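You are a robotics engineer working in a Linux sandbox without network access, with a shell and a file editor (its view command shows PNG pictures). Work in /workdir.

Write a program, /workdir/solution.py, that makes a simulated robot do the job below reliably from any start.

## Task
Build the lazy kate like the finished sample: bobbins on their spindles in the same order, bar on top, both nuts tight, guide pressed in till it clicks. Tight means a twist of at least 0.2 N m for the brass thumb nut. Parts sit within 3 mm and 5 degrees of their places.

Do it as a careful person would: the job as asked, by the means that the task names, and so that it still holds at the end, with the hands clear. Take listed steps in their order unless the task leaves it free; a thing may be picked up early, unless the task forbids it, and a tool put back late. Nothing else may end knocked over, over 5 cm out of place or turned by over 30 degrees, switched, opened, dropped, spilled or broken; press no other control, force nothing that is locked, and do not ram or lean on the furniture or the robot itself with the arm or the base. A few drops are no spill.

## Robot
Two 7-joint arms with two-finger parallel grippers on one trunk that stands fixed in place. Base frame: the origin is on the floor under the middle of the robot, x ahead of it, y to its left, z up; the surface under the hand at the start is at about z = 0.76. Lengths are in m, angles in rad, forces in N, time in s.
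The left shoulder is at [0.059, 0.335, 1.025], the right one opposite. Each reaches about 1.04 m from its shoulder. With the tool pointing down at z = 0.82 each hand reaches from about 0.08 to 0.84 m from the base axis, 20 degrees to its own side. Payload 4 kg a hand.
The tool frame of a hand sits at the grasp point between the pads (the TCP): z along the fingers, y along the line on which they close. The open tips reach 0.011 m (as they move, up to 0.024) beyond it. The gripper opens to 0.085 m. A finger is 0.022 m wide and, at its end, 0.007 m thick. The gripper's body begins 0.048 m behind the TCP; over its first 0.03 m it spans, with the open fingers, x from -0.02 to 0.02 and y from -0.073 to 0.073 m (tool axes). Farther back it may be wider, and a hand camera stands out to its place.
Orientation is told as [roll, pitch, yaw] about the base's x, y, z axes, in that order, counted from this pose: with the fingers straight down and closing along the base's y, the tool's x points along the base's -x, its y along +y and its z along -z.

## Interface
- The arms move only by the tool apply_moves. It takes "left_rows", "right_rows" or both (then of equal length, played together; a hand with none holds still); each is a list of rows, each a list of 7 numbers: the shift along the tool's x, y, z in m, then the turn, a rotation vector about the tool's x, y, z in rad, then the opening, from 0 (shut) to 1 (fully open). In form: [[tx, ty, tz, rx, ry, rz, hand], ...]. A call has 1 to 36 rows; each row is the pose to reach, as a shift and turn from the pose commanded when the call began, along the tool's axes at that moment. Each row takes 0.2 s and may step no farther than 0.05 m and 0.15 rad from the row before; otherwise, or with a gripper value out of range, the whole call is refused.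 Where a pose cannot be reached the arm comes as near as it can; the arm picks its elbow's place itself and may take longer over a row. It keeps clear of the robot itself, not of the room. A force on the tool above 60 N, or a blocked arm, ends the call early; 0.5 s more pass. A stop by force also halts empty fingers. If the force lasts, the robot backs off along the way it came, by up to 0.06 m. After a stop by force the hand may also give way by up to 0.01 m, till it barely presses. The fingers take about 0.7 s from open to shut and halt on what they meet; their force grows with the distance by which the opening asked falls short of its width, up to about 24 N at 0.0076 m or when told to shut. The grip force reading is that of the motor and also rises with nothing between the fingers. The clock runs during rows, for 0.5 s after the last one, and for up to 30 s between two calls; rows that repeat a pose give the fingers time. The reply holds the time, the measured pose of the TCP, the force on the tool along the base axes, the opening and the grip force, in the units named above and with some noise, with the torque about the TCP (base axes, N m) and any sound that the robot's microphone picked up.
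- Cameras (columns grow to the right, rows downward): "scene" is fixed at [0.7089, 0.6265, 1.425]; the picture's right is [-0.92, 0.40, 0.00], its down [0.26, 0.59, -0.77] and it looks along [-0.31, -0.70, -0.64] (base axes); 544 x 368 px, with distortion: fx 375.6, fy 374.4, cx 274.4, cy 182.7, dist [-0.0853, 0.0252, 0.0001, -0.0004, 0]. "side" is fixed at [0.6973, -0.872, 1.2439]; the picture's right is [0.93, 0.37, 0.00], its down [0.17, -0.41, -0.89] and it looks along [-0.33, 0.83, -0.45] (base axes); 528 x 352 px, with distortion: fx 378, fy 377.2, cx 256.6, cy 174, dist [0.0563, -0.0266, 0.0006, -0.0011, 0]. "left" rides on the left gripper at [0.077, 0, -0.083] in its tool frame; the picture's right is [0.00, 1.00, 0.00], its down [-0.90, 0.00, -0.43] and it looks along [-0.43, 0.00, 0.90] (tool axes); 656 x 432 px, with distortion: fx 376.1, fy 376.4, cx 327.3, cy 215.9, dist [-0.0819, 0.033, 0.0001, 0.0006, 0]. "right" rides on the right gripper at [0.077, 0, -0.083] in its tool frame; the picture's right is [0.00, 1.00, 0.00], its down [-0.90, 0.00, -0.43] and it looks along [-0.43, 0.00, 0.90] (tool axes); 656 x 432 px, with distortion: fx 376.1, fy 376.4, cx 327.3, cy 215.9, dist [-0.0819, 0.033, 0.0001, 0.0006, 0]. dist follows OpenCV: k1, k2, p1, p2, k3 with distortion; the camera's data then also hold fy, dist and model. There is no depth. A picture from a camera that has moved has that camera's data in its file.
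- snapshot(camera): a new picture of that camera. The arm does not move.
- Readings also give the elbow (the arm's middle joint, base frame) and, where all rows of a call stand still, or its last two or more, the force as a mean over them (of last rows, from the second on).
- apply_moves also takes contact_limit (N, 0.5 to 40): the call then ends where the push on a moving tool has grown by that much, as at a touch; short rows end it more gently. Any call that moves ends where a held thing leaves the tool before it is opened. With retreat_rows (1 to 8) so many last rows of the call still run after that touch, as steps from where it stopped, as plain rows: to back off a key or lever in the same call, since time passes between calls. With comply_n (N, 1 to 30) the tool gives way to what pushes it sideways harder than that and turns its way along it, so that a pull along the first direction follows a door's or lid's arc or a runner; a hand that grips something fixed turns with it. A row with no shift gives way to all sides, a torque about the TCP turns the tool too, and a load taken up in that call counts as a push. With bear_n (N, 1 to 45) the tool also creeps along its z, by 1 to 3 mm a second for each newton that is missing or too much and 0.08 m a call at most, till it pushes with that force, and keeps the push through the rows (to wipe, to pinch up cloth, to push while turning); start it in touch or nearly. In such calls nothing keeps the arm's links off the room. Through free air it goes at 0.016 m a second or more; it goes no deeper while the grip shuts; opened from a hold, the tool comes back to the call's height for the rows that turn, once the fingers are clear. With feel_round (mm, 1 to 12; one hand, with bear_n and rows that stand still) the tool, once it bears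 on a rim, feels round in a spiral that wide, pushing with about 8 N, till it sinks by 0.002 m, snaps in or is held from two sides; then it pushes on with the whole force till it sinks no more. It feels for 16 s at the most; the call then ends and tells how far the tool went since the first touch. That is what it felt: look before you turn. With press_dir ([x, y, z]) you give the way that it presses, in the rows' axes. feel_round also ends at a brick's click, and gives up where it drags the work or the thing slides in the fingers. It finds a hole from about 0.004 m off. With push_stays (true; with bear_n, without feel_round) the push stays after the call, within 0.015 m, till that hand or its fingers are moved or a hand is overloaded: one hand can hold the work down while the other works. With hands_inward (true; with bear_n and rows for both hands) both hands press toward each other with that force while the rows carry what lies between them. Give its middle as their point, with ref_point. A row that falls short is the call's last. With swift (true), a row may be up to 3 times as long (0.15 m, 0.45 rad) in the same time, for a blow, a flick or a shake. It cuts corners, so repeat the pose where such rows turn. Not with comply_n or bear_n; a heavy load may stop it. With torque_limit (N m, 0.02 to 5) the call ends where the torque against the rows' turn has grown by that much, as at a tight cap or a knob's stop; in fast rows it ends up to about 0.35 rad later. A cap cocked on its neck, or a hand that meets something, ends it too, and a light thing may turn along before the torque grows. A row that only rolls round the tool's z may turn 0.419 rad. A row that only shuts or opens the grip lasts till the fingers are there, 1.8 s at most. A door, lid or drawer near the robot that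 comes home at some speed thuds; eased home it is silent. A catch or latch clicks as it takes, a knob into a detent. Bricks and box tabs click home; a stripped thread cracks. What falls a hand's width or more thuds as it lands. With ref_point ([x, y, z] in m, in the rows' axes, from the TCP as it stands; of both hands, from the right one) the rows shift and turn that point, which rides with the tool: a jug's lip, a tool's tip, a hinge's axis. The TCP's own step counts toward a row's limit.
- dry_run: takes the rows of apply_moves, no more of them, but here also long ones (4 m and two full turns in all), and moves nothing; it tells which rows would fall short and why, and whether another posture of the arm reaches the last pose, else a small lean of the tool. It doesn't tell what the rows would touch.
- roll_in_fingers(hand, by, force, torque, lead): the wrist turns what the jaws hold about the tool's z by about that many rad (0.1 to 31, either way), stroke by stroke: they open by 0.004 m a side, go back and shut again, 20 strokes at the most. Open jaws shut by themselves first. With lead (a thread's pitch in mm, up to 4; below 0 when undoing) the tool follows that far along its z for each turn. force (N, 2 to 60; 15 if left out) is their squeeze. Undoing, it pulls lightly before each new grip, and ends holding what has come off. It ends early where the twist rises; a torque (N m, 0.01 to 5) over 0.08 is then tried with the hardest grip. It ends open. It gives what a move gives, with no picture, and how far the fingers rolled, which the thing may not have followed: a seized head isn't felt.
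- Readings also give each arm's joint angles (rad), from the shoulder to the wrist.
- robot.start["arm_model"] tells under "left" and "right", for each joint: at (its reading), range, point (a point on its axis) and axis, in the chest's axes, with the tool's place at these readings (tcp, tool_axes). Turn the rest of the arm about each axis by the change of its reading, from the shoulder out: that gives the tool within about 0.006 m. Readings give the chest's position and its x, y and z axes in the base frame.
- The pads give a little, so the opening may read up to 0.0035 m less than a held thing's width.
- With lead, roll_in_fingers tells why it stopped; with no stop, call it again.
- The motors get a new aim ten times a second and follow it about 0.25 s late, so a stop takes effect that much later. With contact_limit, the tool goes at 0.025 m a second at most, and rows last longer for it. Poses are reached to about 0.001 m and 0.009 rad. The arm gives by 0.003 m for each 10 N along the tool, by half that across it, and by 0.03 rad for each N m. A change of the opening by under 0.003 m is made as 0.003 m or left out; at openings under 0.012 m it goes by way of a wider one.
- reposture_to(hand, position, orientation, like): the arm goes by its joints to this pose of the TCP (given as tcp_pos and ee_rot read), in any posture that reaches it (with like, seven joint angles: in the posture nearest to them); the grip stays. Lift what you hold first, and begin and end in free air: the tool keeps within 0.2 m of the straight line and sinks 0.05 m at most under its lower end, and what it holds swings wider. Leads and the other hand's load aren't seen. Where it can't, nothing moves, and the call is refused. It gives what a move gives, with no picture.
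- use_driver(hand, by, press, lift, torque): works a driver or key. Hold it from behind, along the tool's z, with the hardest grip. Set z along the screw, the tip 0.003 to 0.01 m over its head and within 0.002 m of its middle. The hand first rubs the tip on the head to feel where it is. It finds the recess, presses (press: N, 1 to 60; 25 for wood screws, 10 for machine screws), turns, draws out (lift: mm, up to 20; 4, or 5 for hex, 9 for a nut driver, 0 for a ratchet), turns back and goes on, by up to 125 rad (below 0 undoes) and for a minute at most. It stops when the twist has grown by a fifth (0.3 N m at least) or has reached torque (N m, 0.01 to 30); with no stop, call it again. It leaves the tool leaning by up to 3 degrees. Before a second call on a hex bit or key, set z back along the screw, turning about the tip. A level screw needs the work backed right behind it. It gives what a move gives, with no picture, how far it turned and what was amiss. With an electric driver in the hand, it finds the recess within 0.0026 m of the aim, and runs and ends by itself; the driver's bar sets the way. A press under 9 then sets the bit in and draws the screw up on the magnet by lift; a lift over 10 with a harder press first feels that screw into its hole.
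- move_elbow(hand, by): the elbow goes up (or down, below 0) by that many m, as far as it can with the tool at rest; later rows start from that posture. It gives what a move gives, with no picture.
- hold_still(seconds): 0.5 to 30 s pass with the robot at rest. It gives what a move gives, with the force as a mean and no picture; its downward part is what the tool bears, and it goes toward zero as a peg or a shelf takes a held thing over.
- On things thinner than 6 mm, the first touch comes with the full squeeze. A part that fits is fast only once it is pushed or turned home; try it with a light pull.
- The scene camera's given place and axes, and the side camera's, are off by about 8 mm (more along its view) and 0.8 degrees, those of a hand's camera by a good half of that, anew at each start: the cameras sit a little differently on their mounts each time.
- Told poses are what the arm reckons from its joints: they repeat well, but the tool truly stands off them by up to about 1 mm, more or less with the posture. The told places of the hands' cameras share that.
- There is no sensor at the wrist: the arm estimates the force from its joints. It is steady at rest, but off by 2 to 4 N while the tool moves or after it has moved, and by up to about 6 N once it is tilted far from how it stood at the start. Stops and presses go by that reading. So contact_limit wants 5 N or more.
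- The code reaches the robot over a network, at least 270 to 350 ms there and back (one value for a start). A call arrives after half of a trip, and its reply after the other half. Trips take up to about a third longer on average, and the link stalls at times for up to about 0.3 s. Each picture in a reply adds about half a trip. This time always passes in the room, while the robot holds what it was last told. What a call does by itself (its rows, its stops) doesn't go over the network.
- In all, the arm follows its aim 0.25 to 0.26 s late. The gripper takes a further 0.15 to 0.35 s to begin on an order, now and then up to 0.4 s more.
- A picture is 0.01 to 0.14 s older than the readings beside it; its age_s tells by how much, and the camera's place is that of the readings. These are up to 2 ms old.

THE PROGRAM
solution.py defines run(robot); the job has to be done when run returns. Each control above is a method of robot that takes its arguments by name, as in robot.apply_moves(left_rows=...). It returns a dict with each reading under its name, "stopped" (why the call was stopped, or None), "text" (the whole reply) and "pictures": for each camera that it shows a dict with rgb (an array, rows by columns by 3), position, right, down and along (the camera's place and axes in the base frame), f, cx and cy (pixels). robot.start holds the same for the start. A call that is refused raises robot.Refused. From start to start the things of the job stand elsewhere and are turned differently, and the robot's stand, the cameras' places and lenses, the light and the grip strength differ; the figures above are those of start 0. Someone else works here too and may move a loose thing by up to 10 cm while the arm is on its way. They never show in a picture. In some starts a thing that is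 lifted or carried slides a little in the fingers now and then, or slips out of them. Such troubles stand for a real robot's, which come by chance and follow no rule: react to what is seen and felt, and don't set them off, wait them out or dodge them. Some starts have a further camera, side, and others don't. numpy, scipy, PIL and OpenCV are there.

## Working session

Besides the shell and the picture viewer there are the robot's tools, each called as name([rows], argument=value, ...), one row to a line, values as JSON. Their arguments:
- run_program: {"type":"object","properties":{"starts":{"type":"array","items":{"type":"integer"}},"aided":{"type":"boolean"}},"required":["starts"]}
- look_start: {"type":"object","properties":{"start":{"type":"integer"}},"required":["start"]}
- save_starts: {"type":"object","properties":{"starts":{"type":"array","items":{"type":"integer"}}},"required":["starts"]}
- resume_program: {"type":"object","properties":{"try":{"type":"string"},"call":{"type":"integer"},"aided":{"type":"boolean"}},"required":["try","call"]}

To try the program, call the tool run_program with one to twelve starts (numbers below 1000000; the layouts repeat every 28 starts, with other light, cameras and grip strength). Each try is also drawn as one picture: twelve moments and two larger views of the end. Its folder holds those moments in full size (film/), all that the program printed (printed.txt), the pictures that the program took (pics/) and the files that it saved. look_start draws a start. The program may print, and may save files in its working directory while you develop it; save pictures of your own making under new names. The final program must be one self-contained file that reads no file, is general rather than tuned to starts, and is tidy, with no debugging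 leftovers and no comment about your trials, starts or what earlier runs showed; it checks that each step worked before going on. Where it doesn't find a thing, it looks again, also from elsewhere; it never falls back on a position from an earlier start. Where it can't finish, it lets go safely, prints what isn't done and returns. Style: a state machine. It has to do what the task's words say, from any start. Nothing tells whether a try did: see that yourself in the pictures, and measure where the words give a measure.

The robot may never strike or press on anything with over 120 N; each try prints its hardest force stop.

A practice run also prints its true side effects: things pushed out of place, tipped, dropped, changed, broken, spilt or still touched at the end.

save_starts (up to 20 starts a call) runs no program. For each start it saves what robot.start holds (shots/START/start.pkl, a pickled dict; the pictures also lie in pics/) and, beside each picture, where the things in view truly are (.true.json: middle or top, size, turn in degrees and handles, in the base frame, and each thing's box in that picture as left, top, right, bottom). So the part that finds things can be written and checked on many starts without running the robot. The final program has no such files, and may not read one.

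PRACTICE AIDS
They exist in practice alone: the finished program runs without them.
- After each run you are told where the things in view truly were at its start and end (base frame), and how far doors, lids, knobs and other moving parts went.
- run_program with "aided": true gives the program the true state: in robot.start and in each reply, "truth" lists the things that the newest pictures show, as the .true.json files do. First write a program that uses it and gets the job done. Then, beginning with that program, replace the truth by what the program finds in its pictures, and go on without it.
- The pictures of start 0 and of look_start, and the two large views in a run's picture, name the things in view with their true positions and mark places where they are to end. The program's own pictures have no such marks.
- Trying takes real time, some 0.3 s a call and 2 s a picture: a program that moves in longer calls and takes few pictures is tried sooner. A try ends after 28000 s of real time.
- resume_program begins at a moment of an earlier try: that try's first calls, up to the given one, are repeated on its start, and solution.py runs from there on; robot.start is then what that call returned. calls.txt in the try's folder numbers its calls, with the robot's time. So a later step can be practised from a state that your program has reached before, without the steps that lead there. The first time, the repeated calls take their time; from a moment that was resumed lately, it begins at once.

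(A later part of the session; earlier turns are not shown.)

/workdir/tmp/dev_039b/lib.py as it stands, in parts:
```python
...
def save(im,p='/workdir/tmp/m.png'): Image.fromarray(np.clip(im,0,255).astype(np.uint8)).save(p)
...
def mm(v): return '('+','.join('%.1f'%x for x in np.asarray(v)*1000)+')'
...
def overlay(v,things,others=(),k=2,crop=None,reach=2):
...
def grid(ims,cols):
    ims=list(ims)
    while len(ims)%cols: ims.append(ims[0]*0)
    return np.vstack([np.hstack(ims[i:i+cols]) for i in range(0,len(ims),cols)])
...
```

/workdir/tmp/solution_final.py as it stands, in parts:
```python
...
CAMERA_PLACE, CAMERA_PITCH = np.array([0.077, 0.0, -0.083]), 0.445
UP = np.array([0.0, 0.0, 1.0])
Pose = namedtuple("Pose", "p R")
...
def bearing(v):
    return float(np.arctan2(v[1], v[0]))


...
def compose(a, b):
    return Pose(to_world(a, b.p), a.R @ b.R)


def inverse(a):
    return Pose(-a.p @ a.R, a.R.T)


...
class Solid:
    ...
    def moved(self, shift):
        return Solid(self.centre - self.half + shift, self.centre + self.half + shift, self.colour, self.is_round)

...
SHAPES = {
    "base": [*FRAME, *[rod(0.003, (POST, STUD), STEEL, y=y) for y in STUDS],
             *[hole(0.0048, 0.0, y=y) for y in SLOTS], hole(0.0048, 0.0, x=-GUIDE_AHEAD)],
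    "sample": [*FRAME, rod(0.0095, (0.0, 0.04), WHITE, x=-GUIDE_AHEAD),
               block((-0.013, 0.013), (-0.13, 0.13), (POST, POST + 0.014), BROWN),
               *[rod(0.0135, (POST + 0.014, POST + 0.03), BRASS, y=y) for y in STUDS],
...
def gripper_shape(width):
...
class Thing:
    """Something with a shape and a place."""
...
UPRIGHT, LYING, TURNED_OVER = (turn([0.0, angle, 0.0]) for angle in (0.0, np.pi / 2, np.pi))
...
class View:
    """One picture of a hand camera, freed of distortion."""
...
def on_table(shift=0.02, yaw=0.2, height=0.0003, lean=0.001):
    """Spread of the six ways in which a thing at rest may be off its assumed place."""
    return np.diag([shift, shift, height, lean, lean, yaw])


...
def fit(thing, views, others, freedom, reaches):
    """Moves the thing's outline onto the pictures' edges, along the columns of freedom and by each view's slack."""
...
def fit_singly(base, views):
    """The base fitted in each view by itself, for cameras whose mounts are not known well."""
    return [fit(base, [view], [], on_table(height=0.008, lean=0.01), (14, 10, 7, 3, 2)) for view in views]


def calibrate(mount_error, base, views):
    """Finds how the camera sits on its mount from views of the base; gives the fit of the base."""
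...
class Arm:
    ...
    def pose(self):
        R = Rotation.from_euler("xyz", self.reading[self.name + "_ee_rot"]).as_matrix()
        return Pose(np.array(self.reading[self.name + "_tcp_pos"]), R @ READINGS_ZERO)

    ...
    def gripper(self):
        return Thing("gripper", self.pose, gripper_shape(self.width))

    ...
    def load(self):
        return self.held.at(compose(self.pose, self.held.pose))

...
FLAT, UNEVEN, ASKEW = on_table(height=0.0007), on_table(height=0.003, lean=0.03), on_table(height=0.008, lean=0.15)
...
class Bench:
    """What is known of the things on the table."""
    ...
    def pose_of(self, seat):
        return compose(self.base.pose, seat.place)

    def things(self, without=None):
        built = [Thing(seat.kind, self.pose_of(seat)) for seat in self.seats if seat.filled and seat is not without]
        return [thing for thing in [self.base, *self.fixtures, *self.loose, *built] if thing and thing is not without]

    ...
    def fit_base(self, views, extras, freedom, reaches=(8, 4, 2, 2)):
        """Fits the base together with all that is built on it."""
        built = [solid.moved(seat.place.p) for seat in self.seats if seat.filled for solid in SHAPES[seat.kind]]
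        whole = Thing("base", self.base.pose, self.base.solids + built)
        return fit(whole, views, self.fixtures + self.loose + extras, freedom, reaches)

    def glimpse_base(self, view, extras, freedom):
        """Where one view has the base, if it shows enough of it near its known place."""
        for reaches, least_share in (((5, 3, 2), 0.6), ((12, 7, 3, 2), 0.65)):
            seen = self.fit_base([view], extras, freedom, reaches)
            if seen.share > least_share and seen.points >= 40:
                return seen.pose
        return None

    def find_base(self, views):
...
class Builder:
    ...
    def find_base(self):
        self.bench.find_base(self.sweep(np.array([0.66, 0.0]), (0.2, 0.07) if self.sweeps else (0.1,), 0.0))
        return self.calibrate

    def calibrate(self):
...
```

View /workdir/tmp/setbacks_043.png

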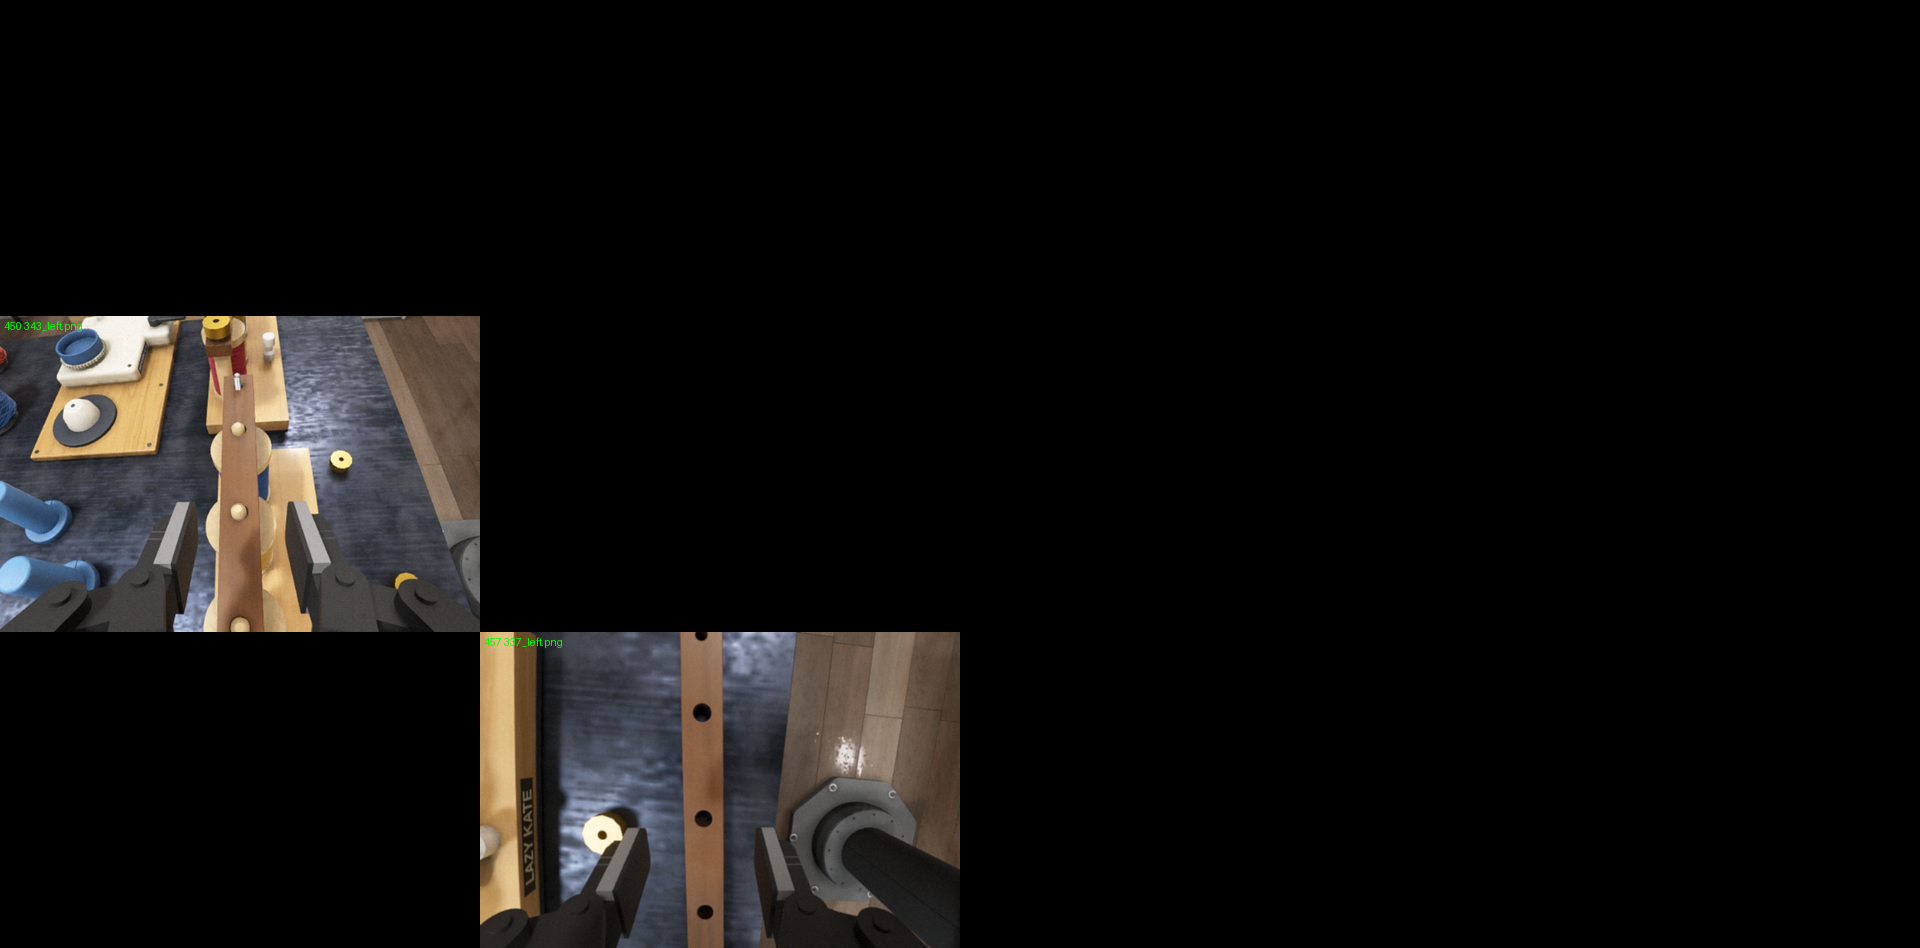

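```bash
cd /workdir && cat > tmp/picsat.py <<'E'
import glob,sys
from PIL import Image, ImageDraw
def pic(run,s,c):
    calls=[int(l.split()[0]) for l in open(f'runs/{run}_start{s}/calls.txt') if l.strip().endswith('snapshot')]
    fs=sorted([f for f in glob.glob(f'runs/{run}_start{s}/pics/*.png') if not f.split('/')[-1].startswith('000')],key=lambda f:int(f.split('/')[-1].split('_')[0]))
    assert len(calls)==len(fs),(len(calls),len(fs))
    return fs[calls.index(c)]
run=sys.argv[1]
items=[tuple(map(int,a.split(':'))) for a in sys.argv[2:]]
W,H=440,290
M=Image.new('RGB',(W*4,H*((len(items)+3)//4)))
for i,(s,c) in enumerate(items):
    f=pic(run,s,c)
    im=Image.open(f).convert('RGB').resize((W,H),Image.LANCZOS)
    ImageDraw.Draw(im).text((4,4),f'{s} call {c} '+f.split('/')[-1],fill=(0,255,0))
    M.paste(im,((i%4)*W,(i//4)*H))
M.save('tmp/picsat.png')
E
python3 tmp/picsat.py 043 461:711 461:712 461:717 461:720 450:343 450:458 450:471 450:474 457:327 457:337 457:340 457:378
```

```text
(no output)
```

View /workdir/tmp/picsat.png

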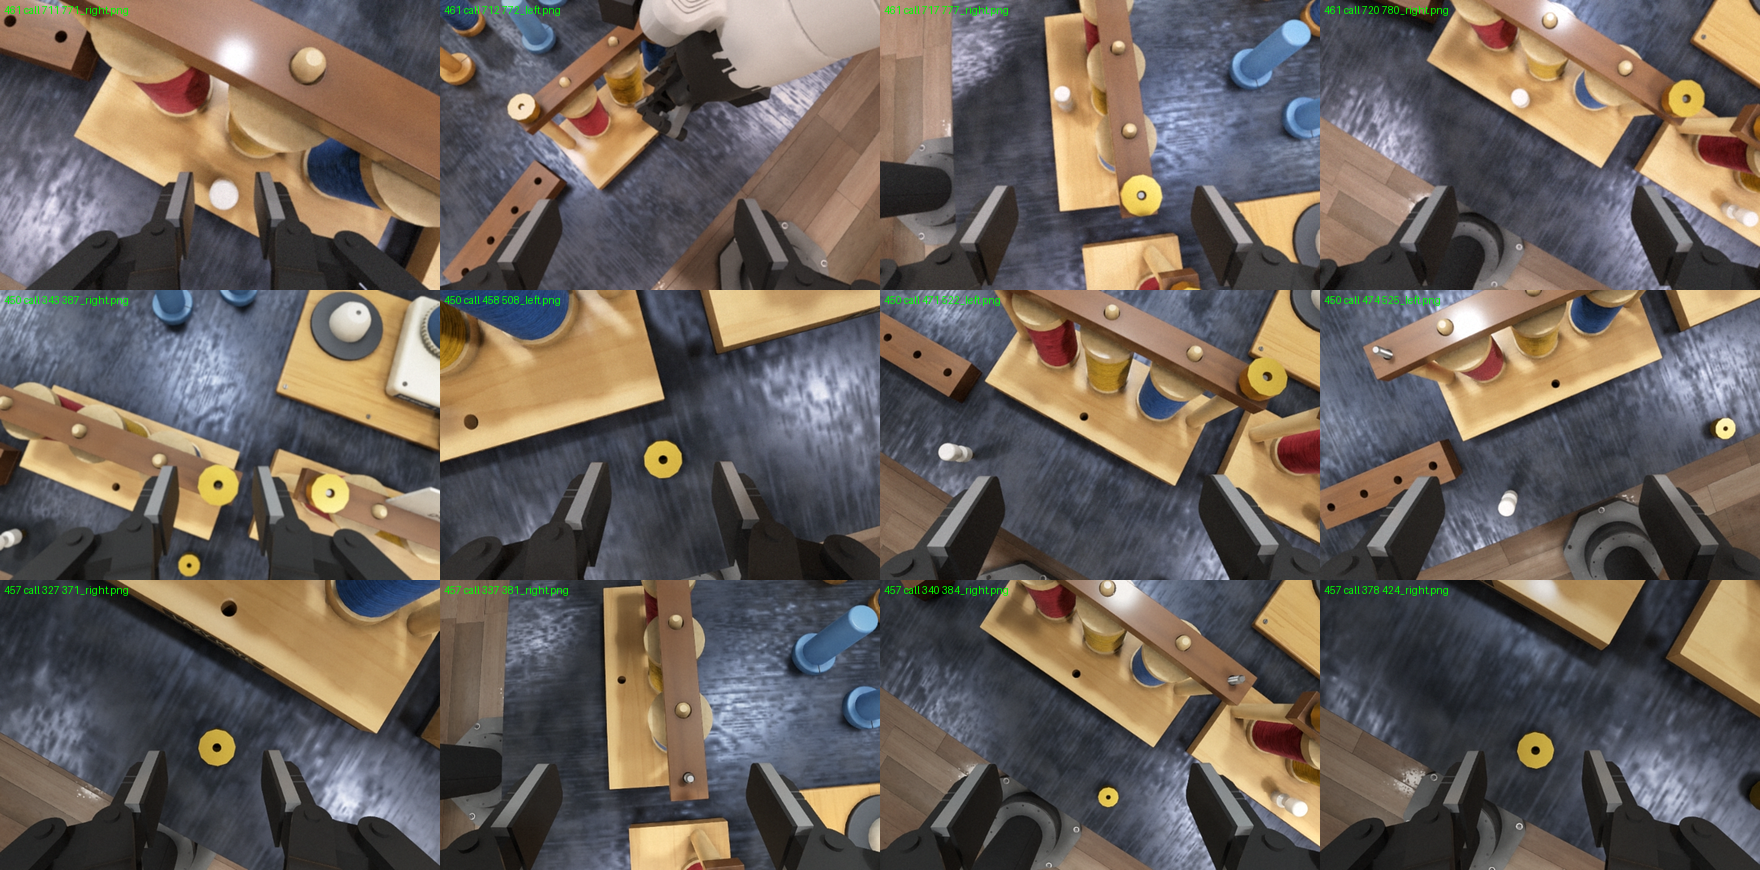

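```bash
cd /workdir && nproc && cat dev/lib.py | head -80; cat tmp/k7.py; cat runs/043_start461/pics/771_right.json | head -c 1500
```

```text
2
import sys,glob,pickle,time,os; sys.path.insert(0,'/workdir')
from PIL import Image
for _f in sorted(glob.glob('/workdir/dev/p[1-7]_*.py')): exec(compile(open(_f).read(),_f,'exec'))
np.set_printoptions(precision=4,suppress=True,linewidth=200)
def save(im,p='/workdir/tmp/m.png'): Image.fromarray(np.clip(im,0,255).astype(np.uint8)).save(p)
def tool_pose(r,h): return Pose(np.array(r[h+'_tcp_pos']),Rotation.from_euler('xyz',r[h+'_ee_rot']).as_matrix()@np.diag([-1.,1,-1]))
def mm(v): return '('+','.join('%.1f'%x for x in np.asarray(v)*1000)+')'
def rundir(run): return glob.glob(f'/workdir/runs/*{run}')[-1]
def load_view(f,err=None):
    s=pickle.load(open(f,'rb')); h=s['cam']; r=s['read']
    v=View(s['pic'],s['err'] if err is None else err[h],Thing('gripper',tool_pose(r,h),gripper_shape(r[h+'_gripper_width']))); v.name=os.path.basename(f)[4:-4]; v.hand=h; v.truth=s['truth']; v.read=r
    v.things=[Thing(k,Pose(*p)) for k,p in s.get('things',[])]; v.arms=s.get('arms'); return v
def snap(run,n,err=None): return load_view(glob.glob(rundir(run)+'/snap%03d*.pkl'%n)[0],err)
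def load_run(run,upto=16):
    err={'left':np.zeros(6),'right':np.zeros(6)}; T=[]
    V=[load_view(f,err) for f in sorted(glob.glob(rundir(run)+'/snap*.pkl'))[:upto]]
    for v in V:
        for t in v.truth or []:
            if not any(o['name']==t['name'] and o['centre']==t['centre'] for o in T): T.append(t)
    return V,T,err
def hands_of(v):
    out={}
    for n,(p,w,held) in v.arms.items():
        out[n]=(Thing('gripper',Pose(*p),gripper_shape(w)), held and Thing(held[0],compose(Pose(*p),Pose(*held[1]))))
    return out
def overlay(v,things,others=(),k=2,crop=None,reach=2):
    im=cv2.resize(v.rgb,None,fx=k,fy=k,interpolation=cv2.INTER_CUBIC).clip(0,255).astype(np.uint8)
    for t in things:
        for m in match(t,[v],[x for x in [*things,*others] if x is not t],reach):
            uv=v.project(to_world(t.pose,m.outline.points)); ok=m.found&(norm(uv-m.edge)<1)
            for p,g in zip(uv,ok): cv2.circle(im,tuple(np.round(((p+.5)*k-.5)*16).astype(int)),18,(0,255,0) if g else (255,0,0),-1,cv2.LINE_AA,4)
    if crop is not None:
        c=v.project(crop[0])*k; w,h=crop[1]; im=cv2.getRectSubPix(im,(w,h),tuple(map(float,c)))
    return cv2.putText(im,v.name,(5,18),0,0.5,(0,255,0),1)
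def grid(ims,cols):
    ims=list(ims)
    while len(ims)%cols: ims.append(ims[0]*0)
    return np.vstack([np.hstack(ims[i:i+cols]) for i in range(0,len(ims),cols)])
RUNS=['013_start%d'%i for i in (113,114,116,117,119,120,122,124,126,128,130,139)]
def tru(T,name): return [np.array(t['centre']) for t in T if name in t['name']]
def load_state(path):
    class L(pickle.Unpickler):
        def persistent_load(self,k): return None if k in('robot','none') else globals()[k]
    b=Builder.__new__(Builder); b.__dict__.update(L(open(path,'rb')).load()); return b
def stock(s,n,run='027'):
    d=pickle.load(open(f'/workdir/runs/{run}_start{s}/stock{n:02d}.pkl','rb')); d['views']=[snap(f'{run}_start{s}',k) for k in d['snaps']]
    d['fixed']=[Thing(k,Pose(*p)) for k,p in d['fixed']]; return d
def best_view(views,c):
    ok=[v for v in views if v.contains(v.project(c),70) and v.uncovered([v.gripper],0,7)[tuple(v.project(c)[::-1].astype(int))]] or views
    return min(ok,key=lambda v:norm((v.camera.p-c)[:2])+0.5*norm(v.camera.p-c))
exec(open('/workdir/dev/lib.py').read())
for run,tried in [a.split(':') for a in sys.argv[1:]]:
    d=rundir(run); f=sorted(glob.glob(d+'/state*_choose.pkl'))[0]; b=load_state(f); err={a.name:a.mount_error for a in b.arms}
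    names=sorted(glob.glob(d+'/snap*.pkl')); last=next(i for i,n in enumerate(names) if 'pick' in n); views=[load_view(n,err) for n in names[2:last]][-16:]
    old=b.bench; t0=time.process_time(); new=Bench(); new.base=old.base
    for i in tried: new.seats[int(i)].tried=True
    new.take_stock(views); msg=[]
    for t in old.fixtures+old.loose:
        e=min([norm(t.pose.p-x.pose.p) for x in new.fixtures+new.loose if x.kind==t.kind],default=9)
        if e>0.0015: msg.append('%s %.4f'%(t.kind,e))
    print(run,tried,len(old.loose),len(new.loose),[len(new.parts_for(s)) for s in new.seats[3:6]],msg,'%.0fs'%(time.process_time()-t0),flush=True)
{"position": [0.6462, 0.0494, 0.9882], "right": [0.4579, -0.889, 0.0017], "down": [-0.8866, -0.4568, -0.0729], "along": [0.0655, 0.0319, -0.9974], "f": 376.1, "cx": 327.3, "cy": 215.9, "fy": 376.4, "dist": [-0.0819, 0.033, 0.0001, 0.0006, 0], "model": "radial", "age_s": 0.093}
```

```bash
cd /workdir && cat > tmp/g1.py <<'E'
exec(open('/workdir/dev/lib.py').read())
import json
c_,s_=np.cos(CAMERA_PITCH),np.sin(CAMERA_PITCH)
MOUNT=Pose(CAMERA_PLACE,np.column_stack([[0,1,0],[-c_,0,-s_],[-s_,0,c_]]))
def views_of(run,s):
    fs=sorted([f for f in glob.glob(f'/workdir/runs/{run}_start{s}/pics/*.png') if not f.split('/')[-1].startswith('000')],key=lambda f:int(f.split('/')[-1].split('_')[0]))
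    return fs
def mk(f,err,width=0.085):
    d=json.load(open(f[:-4]+'.json')); d['rgb']=np.array(Image.open(f).convert('RGB')); h=f[:-4].split('_')[-1]
    v=View(d,err[h],None); v.gripper=Thing('gripper',compose(v.told,inverse(MOUNT)),gripper_shape(width)); v.name=os.path.basename(f)[:-4]; v.hand=h
    return v
def setup(run,s,skip=0):
    fs=views_of(run,s); err={'left':np.zeros(6),'right':np.zeros(6)}
    b=Bench(); b.find_base([mk(f,err) for f in fs[:2]])
    for k,h in ((2+skip,'left'),(6+skip,'right')):
        V=[mk(f,err) for f in fs[k:k+4]]; assert all(v.hand==h for v in V),[v.name for v in V]
        r=calibrate(err[h],b.base,V); b.base.pose=r.pose; print('  cal',h,'%.2f'%r.share,r.witnesses,end='')
    print()
    return fs,err,b
if __name__=='__main__':
    fs,err,b=setup('043',461,8)
    for s in b.seats[:-1]: s.filled=True; s.turned=40
    seat=b.seats[-1]
    V=[mk(f,err) for f in fs[-18:]]
    V[0].gripper=Thing('gripper',V[0].gripper.pose,gripper_shape(0.031))
    b.base.pose=b.fit_base(V[2:],[],FLAT).pose; print(b.base.pose.p)
    place=b.pose_of(seat); ims=[]
    for name,vs in (('own',V[:1]),('round',V[2:6]),('survey',V[6:]),*[(v.name,[v]) for v in V[2:6]]):
        r=fit(Thing('guide',place),vs,b.things(seat),on_table(0.002,0.01,0.003,0.02),(8,4,2,2))
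        print(name,'%.2f'%r.share,r.witnesses,r.points,mm(r.pose.p-place.p))
    for v in [V[0],*V[2:6]]: ims.append(overlay(v,[Thing('guide',place)],b.things(seat),k=5,crop=(place.p,(360,360))))
    save(grid(ims,5))
E
python3 tmp/g1.py
```

```text
  cal left 0.00 0  cal right 0.92 4
[0.6843 0.0401 0.7891]
own 0.85 1 66 (-0.6,-1.1,-0.9)
round 0.85 4 205 (0.2,-1.1,-2.2)
survey 0.89 10 392 (0.5,-0.5,-2.4)
777_right 0.66 1 53 (-0.4,-1.4,-1.2)
780_right 1.00 1 44 (0.4,-1.3,-0.7)
783_right 0.92 1 52 (0.9,-1.4,-0.1)
786_right 0.91 1 58 (0.2,-1.1,-1.2)
```

View /workdir/tmp/m.png

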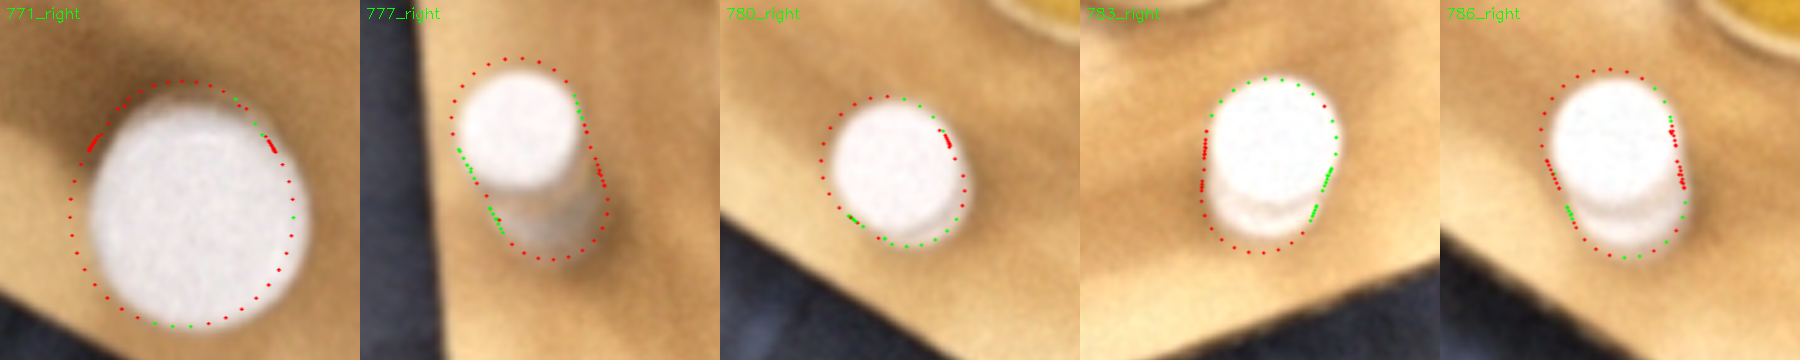

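```bash
cd /workdir && cat > tmp/g2.py <<'E'
src=open('/workdir/tmp/g1.py').read().split("if __name__")[0]; exec(src)
fs=views_of('043',461); err={'left':np.zeros(6),'right':np.zeros(6)}
b=Bench(); b.find_base([mk(f,err) for f in fs[:2]]); print('first',b.base.pose.p,bearing(b.base.pose.R[:,0]))
V=[mk(f,err) for f in fs[2:6]]
print([('%.2f'%r.share,mm(r.pose.p-b.base.pose.p)) for r in fit_singly(b.base,V)])
b=Bench(); b.find_base([mk(f,err) for f in fs[6:10]]); print('second',b.base.pose.p,bearing(b.base.pose.R[:,0]))
for k,h in ((10,'left'),(14,'right')):
    V=[mk(f,err) for f in fs[k:k+4]]; print([('%.2f'%r.share,mm(r.pose.p-b.base.pose.p)) for r in fit_singly(b.base,V)])
    r=calibrate(err[h],b.base,V); b.base.pose=r.pose; print(h,'%.2f'%r.share,r.witnesses,err[h],r.pose.p)
for s in b.seats[:-1]: s.filled=True; s.turned=40
seat=b.seats[-1]
V=[mk(f,err) for f in fs[-18:]]
V[0].gripper=Thing('gripper',V[0].gripper.pose,gripper_shape(0.031))
b.base.pose=b.fit_base(V[2:],[],FLAT).pose; print('all',b.base.pose.p,bearing(b.base.pose.R[:,0]))
good=b.base.pose
P=[mk(f,err) for f in fs[-22:-18]]; print([v.name for v in P])
P[1].gripper=Thing('gripper',P[1].gripper.pose,gripper_shape(0.019))
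for v in (P[1],V[0]):
    for reaches in ((5,3,2),(12,7,3,2)):
        r=b.fit_base([v],[],on_table(0.002,0.006,0.0007),reaches); print(v.name,reaches,'%.2f'%r.share,r.points,mm(r.pose.p-good.p),'%.4f'%bearing(r.pose.R[:,0]))
    seen=b.glimpse_base(v,[],on_table(0.002,0.006,0.0007))
    if seen: b.base.pose=seen
    place=b.pose_of(seat)
    for name,vs in (('own',V[:1]),('round',V[2:6])):
        r=fit(Thing('guide',place),vs,b.things(seat),on_table(0.002,0.01,0.003,0.02),(8,4,2,2))
        print('  ',name,'%.2f'%r.share,r.witnesses,r.points,mm(r.pose.p-place.p))
E
python3 tmp/g2.py
```

```text
first [0.682  0.033  0.7895] 0.01312432754229853
[('0.38', '(-6.6,5.5,9.0)'), ('0.15', '(3.7,1.0,-9.3)'), ('0.94', '(10.4,12.4,-1.7)'), ('0.17', '(6.0,3.9,-1.7)')]
second [0.682  0.047  0.7895] 0.01312432754229853
[('0.96', '(-1.6,-2.0,-2.5)'), ('0.94', '(3.9,1.7,-0.2)'), ('0.92', '(10.8,-0.8,-1.9)'), ('0.89', '(5.3,2.8,-2.2)')]
left 0.90 4 [ 0.0085 -0.005  -0.0014 -0.0014 -0.0022 -0.0154] [0.6873 0.0411 0.7897]
[('0.99', '(1.0,-1.5,-3.4)'), ('0.94', '(-0.7,-4.9,-4.3)'), ('0.90', '(-3.0,-6.1,-3.8)'), ('0.89', '(0.7,-4.7,-3.4)')]
right 0.92 4 [-0.0013  0.0033 -0.0031  0.0085 -0.0085  0.0048] [0.6844 0.0389 0.7892]
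all [0.6847 0.0387 0.7897] -0.012632150269632844
['744_right', '754_right', '757_left', '760_left']
754_right (5, 3, 2) 0.58 122 (-0.8,0.1,-0.4) -0.0175
754_right (12, 7, 3, 2) 0.55 122 (-1.1,0.2,-0.1) -0.0110
   own 0.85 1 67 (-0.4,-0.0,-1.0)
   round 0.90 4 192 (-0.3,-0.0,-2.1)
771_right (5, 3, 2) 0.69 135 (-0.8,-0.4,-0.3) -0.0178
771_right (12, 7, 3, 2) 0.69 135 (-0.8,-0.4,-0.4) -0.0177
   own 0.82 1 65 (-0.2,0.3,-1.1)
   round 0.88 4 193 (0.5,0.1,-1.8)
```

```bash
cd /workdir && sed -n 686,716p runs/043_start461/calls.txt | tr '\n' ';'; echo; cat >> tmp/g2.py <<'E'
print('----')
calls=[int(l.split()[0]) for l in open('/workdir/runs/043_start461/calls.txt') if l.strip().endswith('snapshot')]
def at(c,w):
    v=mk(fs[calls.index(c)],err,w); return v
b.base.pose=good
ims=[]
for c,w in ((585,0.026),(597,0.038),(694,0.018),(711,0.031)):
    for s in b.seats[:-1]: s.filled=not (s.name=='left nut' and c<600)
    v=at(c,w); ex=[]
    if c==694:
        ex=[Thing('guide',Pose(b.pose_of(seat).p+0.04*UP,UPRIGHT))]
    for reaches in ((5,3,2),(12,7,3,2)):
        r=b.fit_base([v],ex,on_table(0.002,0.006,0.0007),reaches); print(c,v.name,reaches,'%.2f'%r.share,r.points,mm(r.pose.p-good.p),'%.4f'%bearing(r.pose.R[:,0]))
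    seen=b.glimpse_base(v,ex,on_table(0.002,0.006,0.0007))
    if seen: b.base.pose=seen
    built=[solid.moved(s.place.p) for s in b.seats if s.filled for solid in SHAPES[s.kind]]
    ims.append(overlay(v,[Thing('base',b.base.pose,b.base.solids+built)],ex,k=1))
place=b.pose_of(seat)
for name,vs in (('own',V[:1]),('round',V[2:6])):
    r=fit(Thing('guide',place),vs,b.things(seat),on_table(0.002,0.01,0.003,0.02),(8,4,2,2))
    print('  ',name,'%.2f'%r.share,r.witnesses,r.points,mm(r.pose.p-place.p))
save(grid(ims,2))
E
python3 tmp/g2.py | sed -n '/----/,$p'
```

```text
686 1510.5 s apply_moves;687 1511.7 s apply_moves;688 1515.3 s apply_moves;689 1517.1 s apply_moves;690 1518.5 s apply_moves;691 1519.2 s dry_run;692 1527.2 s apply_moves;693 1528.4 s apply_moves;694 1529.0 s snapshot;695 1529.8 s dry_run;696 1535.8 s apply_moves;697 1536.1 s snapshot;698 1536.8 s dry_run;699 1540.4 s apply_moves;700 1540.7 s snapshot;701 1541.6 s dry_run;702 1543.2 s apply_moves;703 1544.4 s apply_moves;704 1546.1 s apply_moves;705 1552.7 s apply_moves;706 1554.3 s apply_moves;707 1558.1 s apply_moves;708 1561.9 s apply_moves;709 1563.5 s apply_moves;710 1565.5 s apply_moves;711 1565.8 s snapshot;712 1566.4 s snapshot;713 1567.0 s dry_run;714 1570.8 s apply_moves;715 1571.2 s dry_run;716 1575.0 s apply_moves;
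----
585 641_left (5, 3, 2) 0.38 210 (2.8,-0.8,-0.7) 0.0033
585 641_left (12, 7, 3, 2) 0.58 206 (3.8,-0.7,-0.8) 0.0151
597 653_left (5, 3, 2) 0.36 242 (2.4,-1.1,-0.3) 0.0002
597 653_left (12, 7, 3, 2) 0.62 240 (3.9,-0.7,0.2) 0.0128
694 754_right (5, 3, 2) 0.70 101 (-0.7,0.1,-0.4) -0.0172
694 754_right (12, 7, 3, 2) 0.70 101 (-0.8,0.1,-0.3) -0.0155
711 771_right (5, 3, 2) 0.70 133 (-0.7,-0.4,-0.3) -0.0179
711 771_right (12, 7, 3, 2) 0.70 133 (-0.7,-0.4,-0.4) -0.0179
   own 0.83 1 65 (-0.3,0.3,-1.1)
   round 0.89 4 193 (0.4,0.1,-1.7)
```

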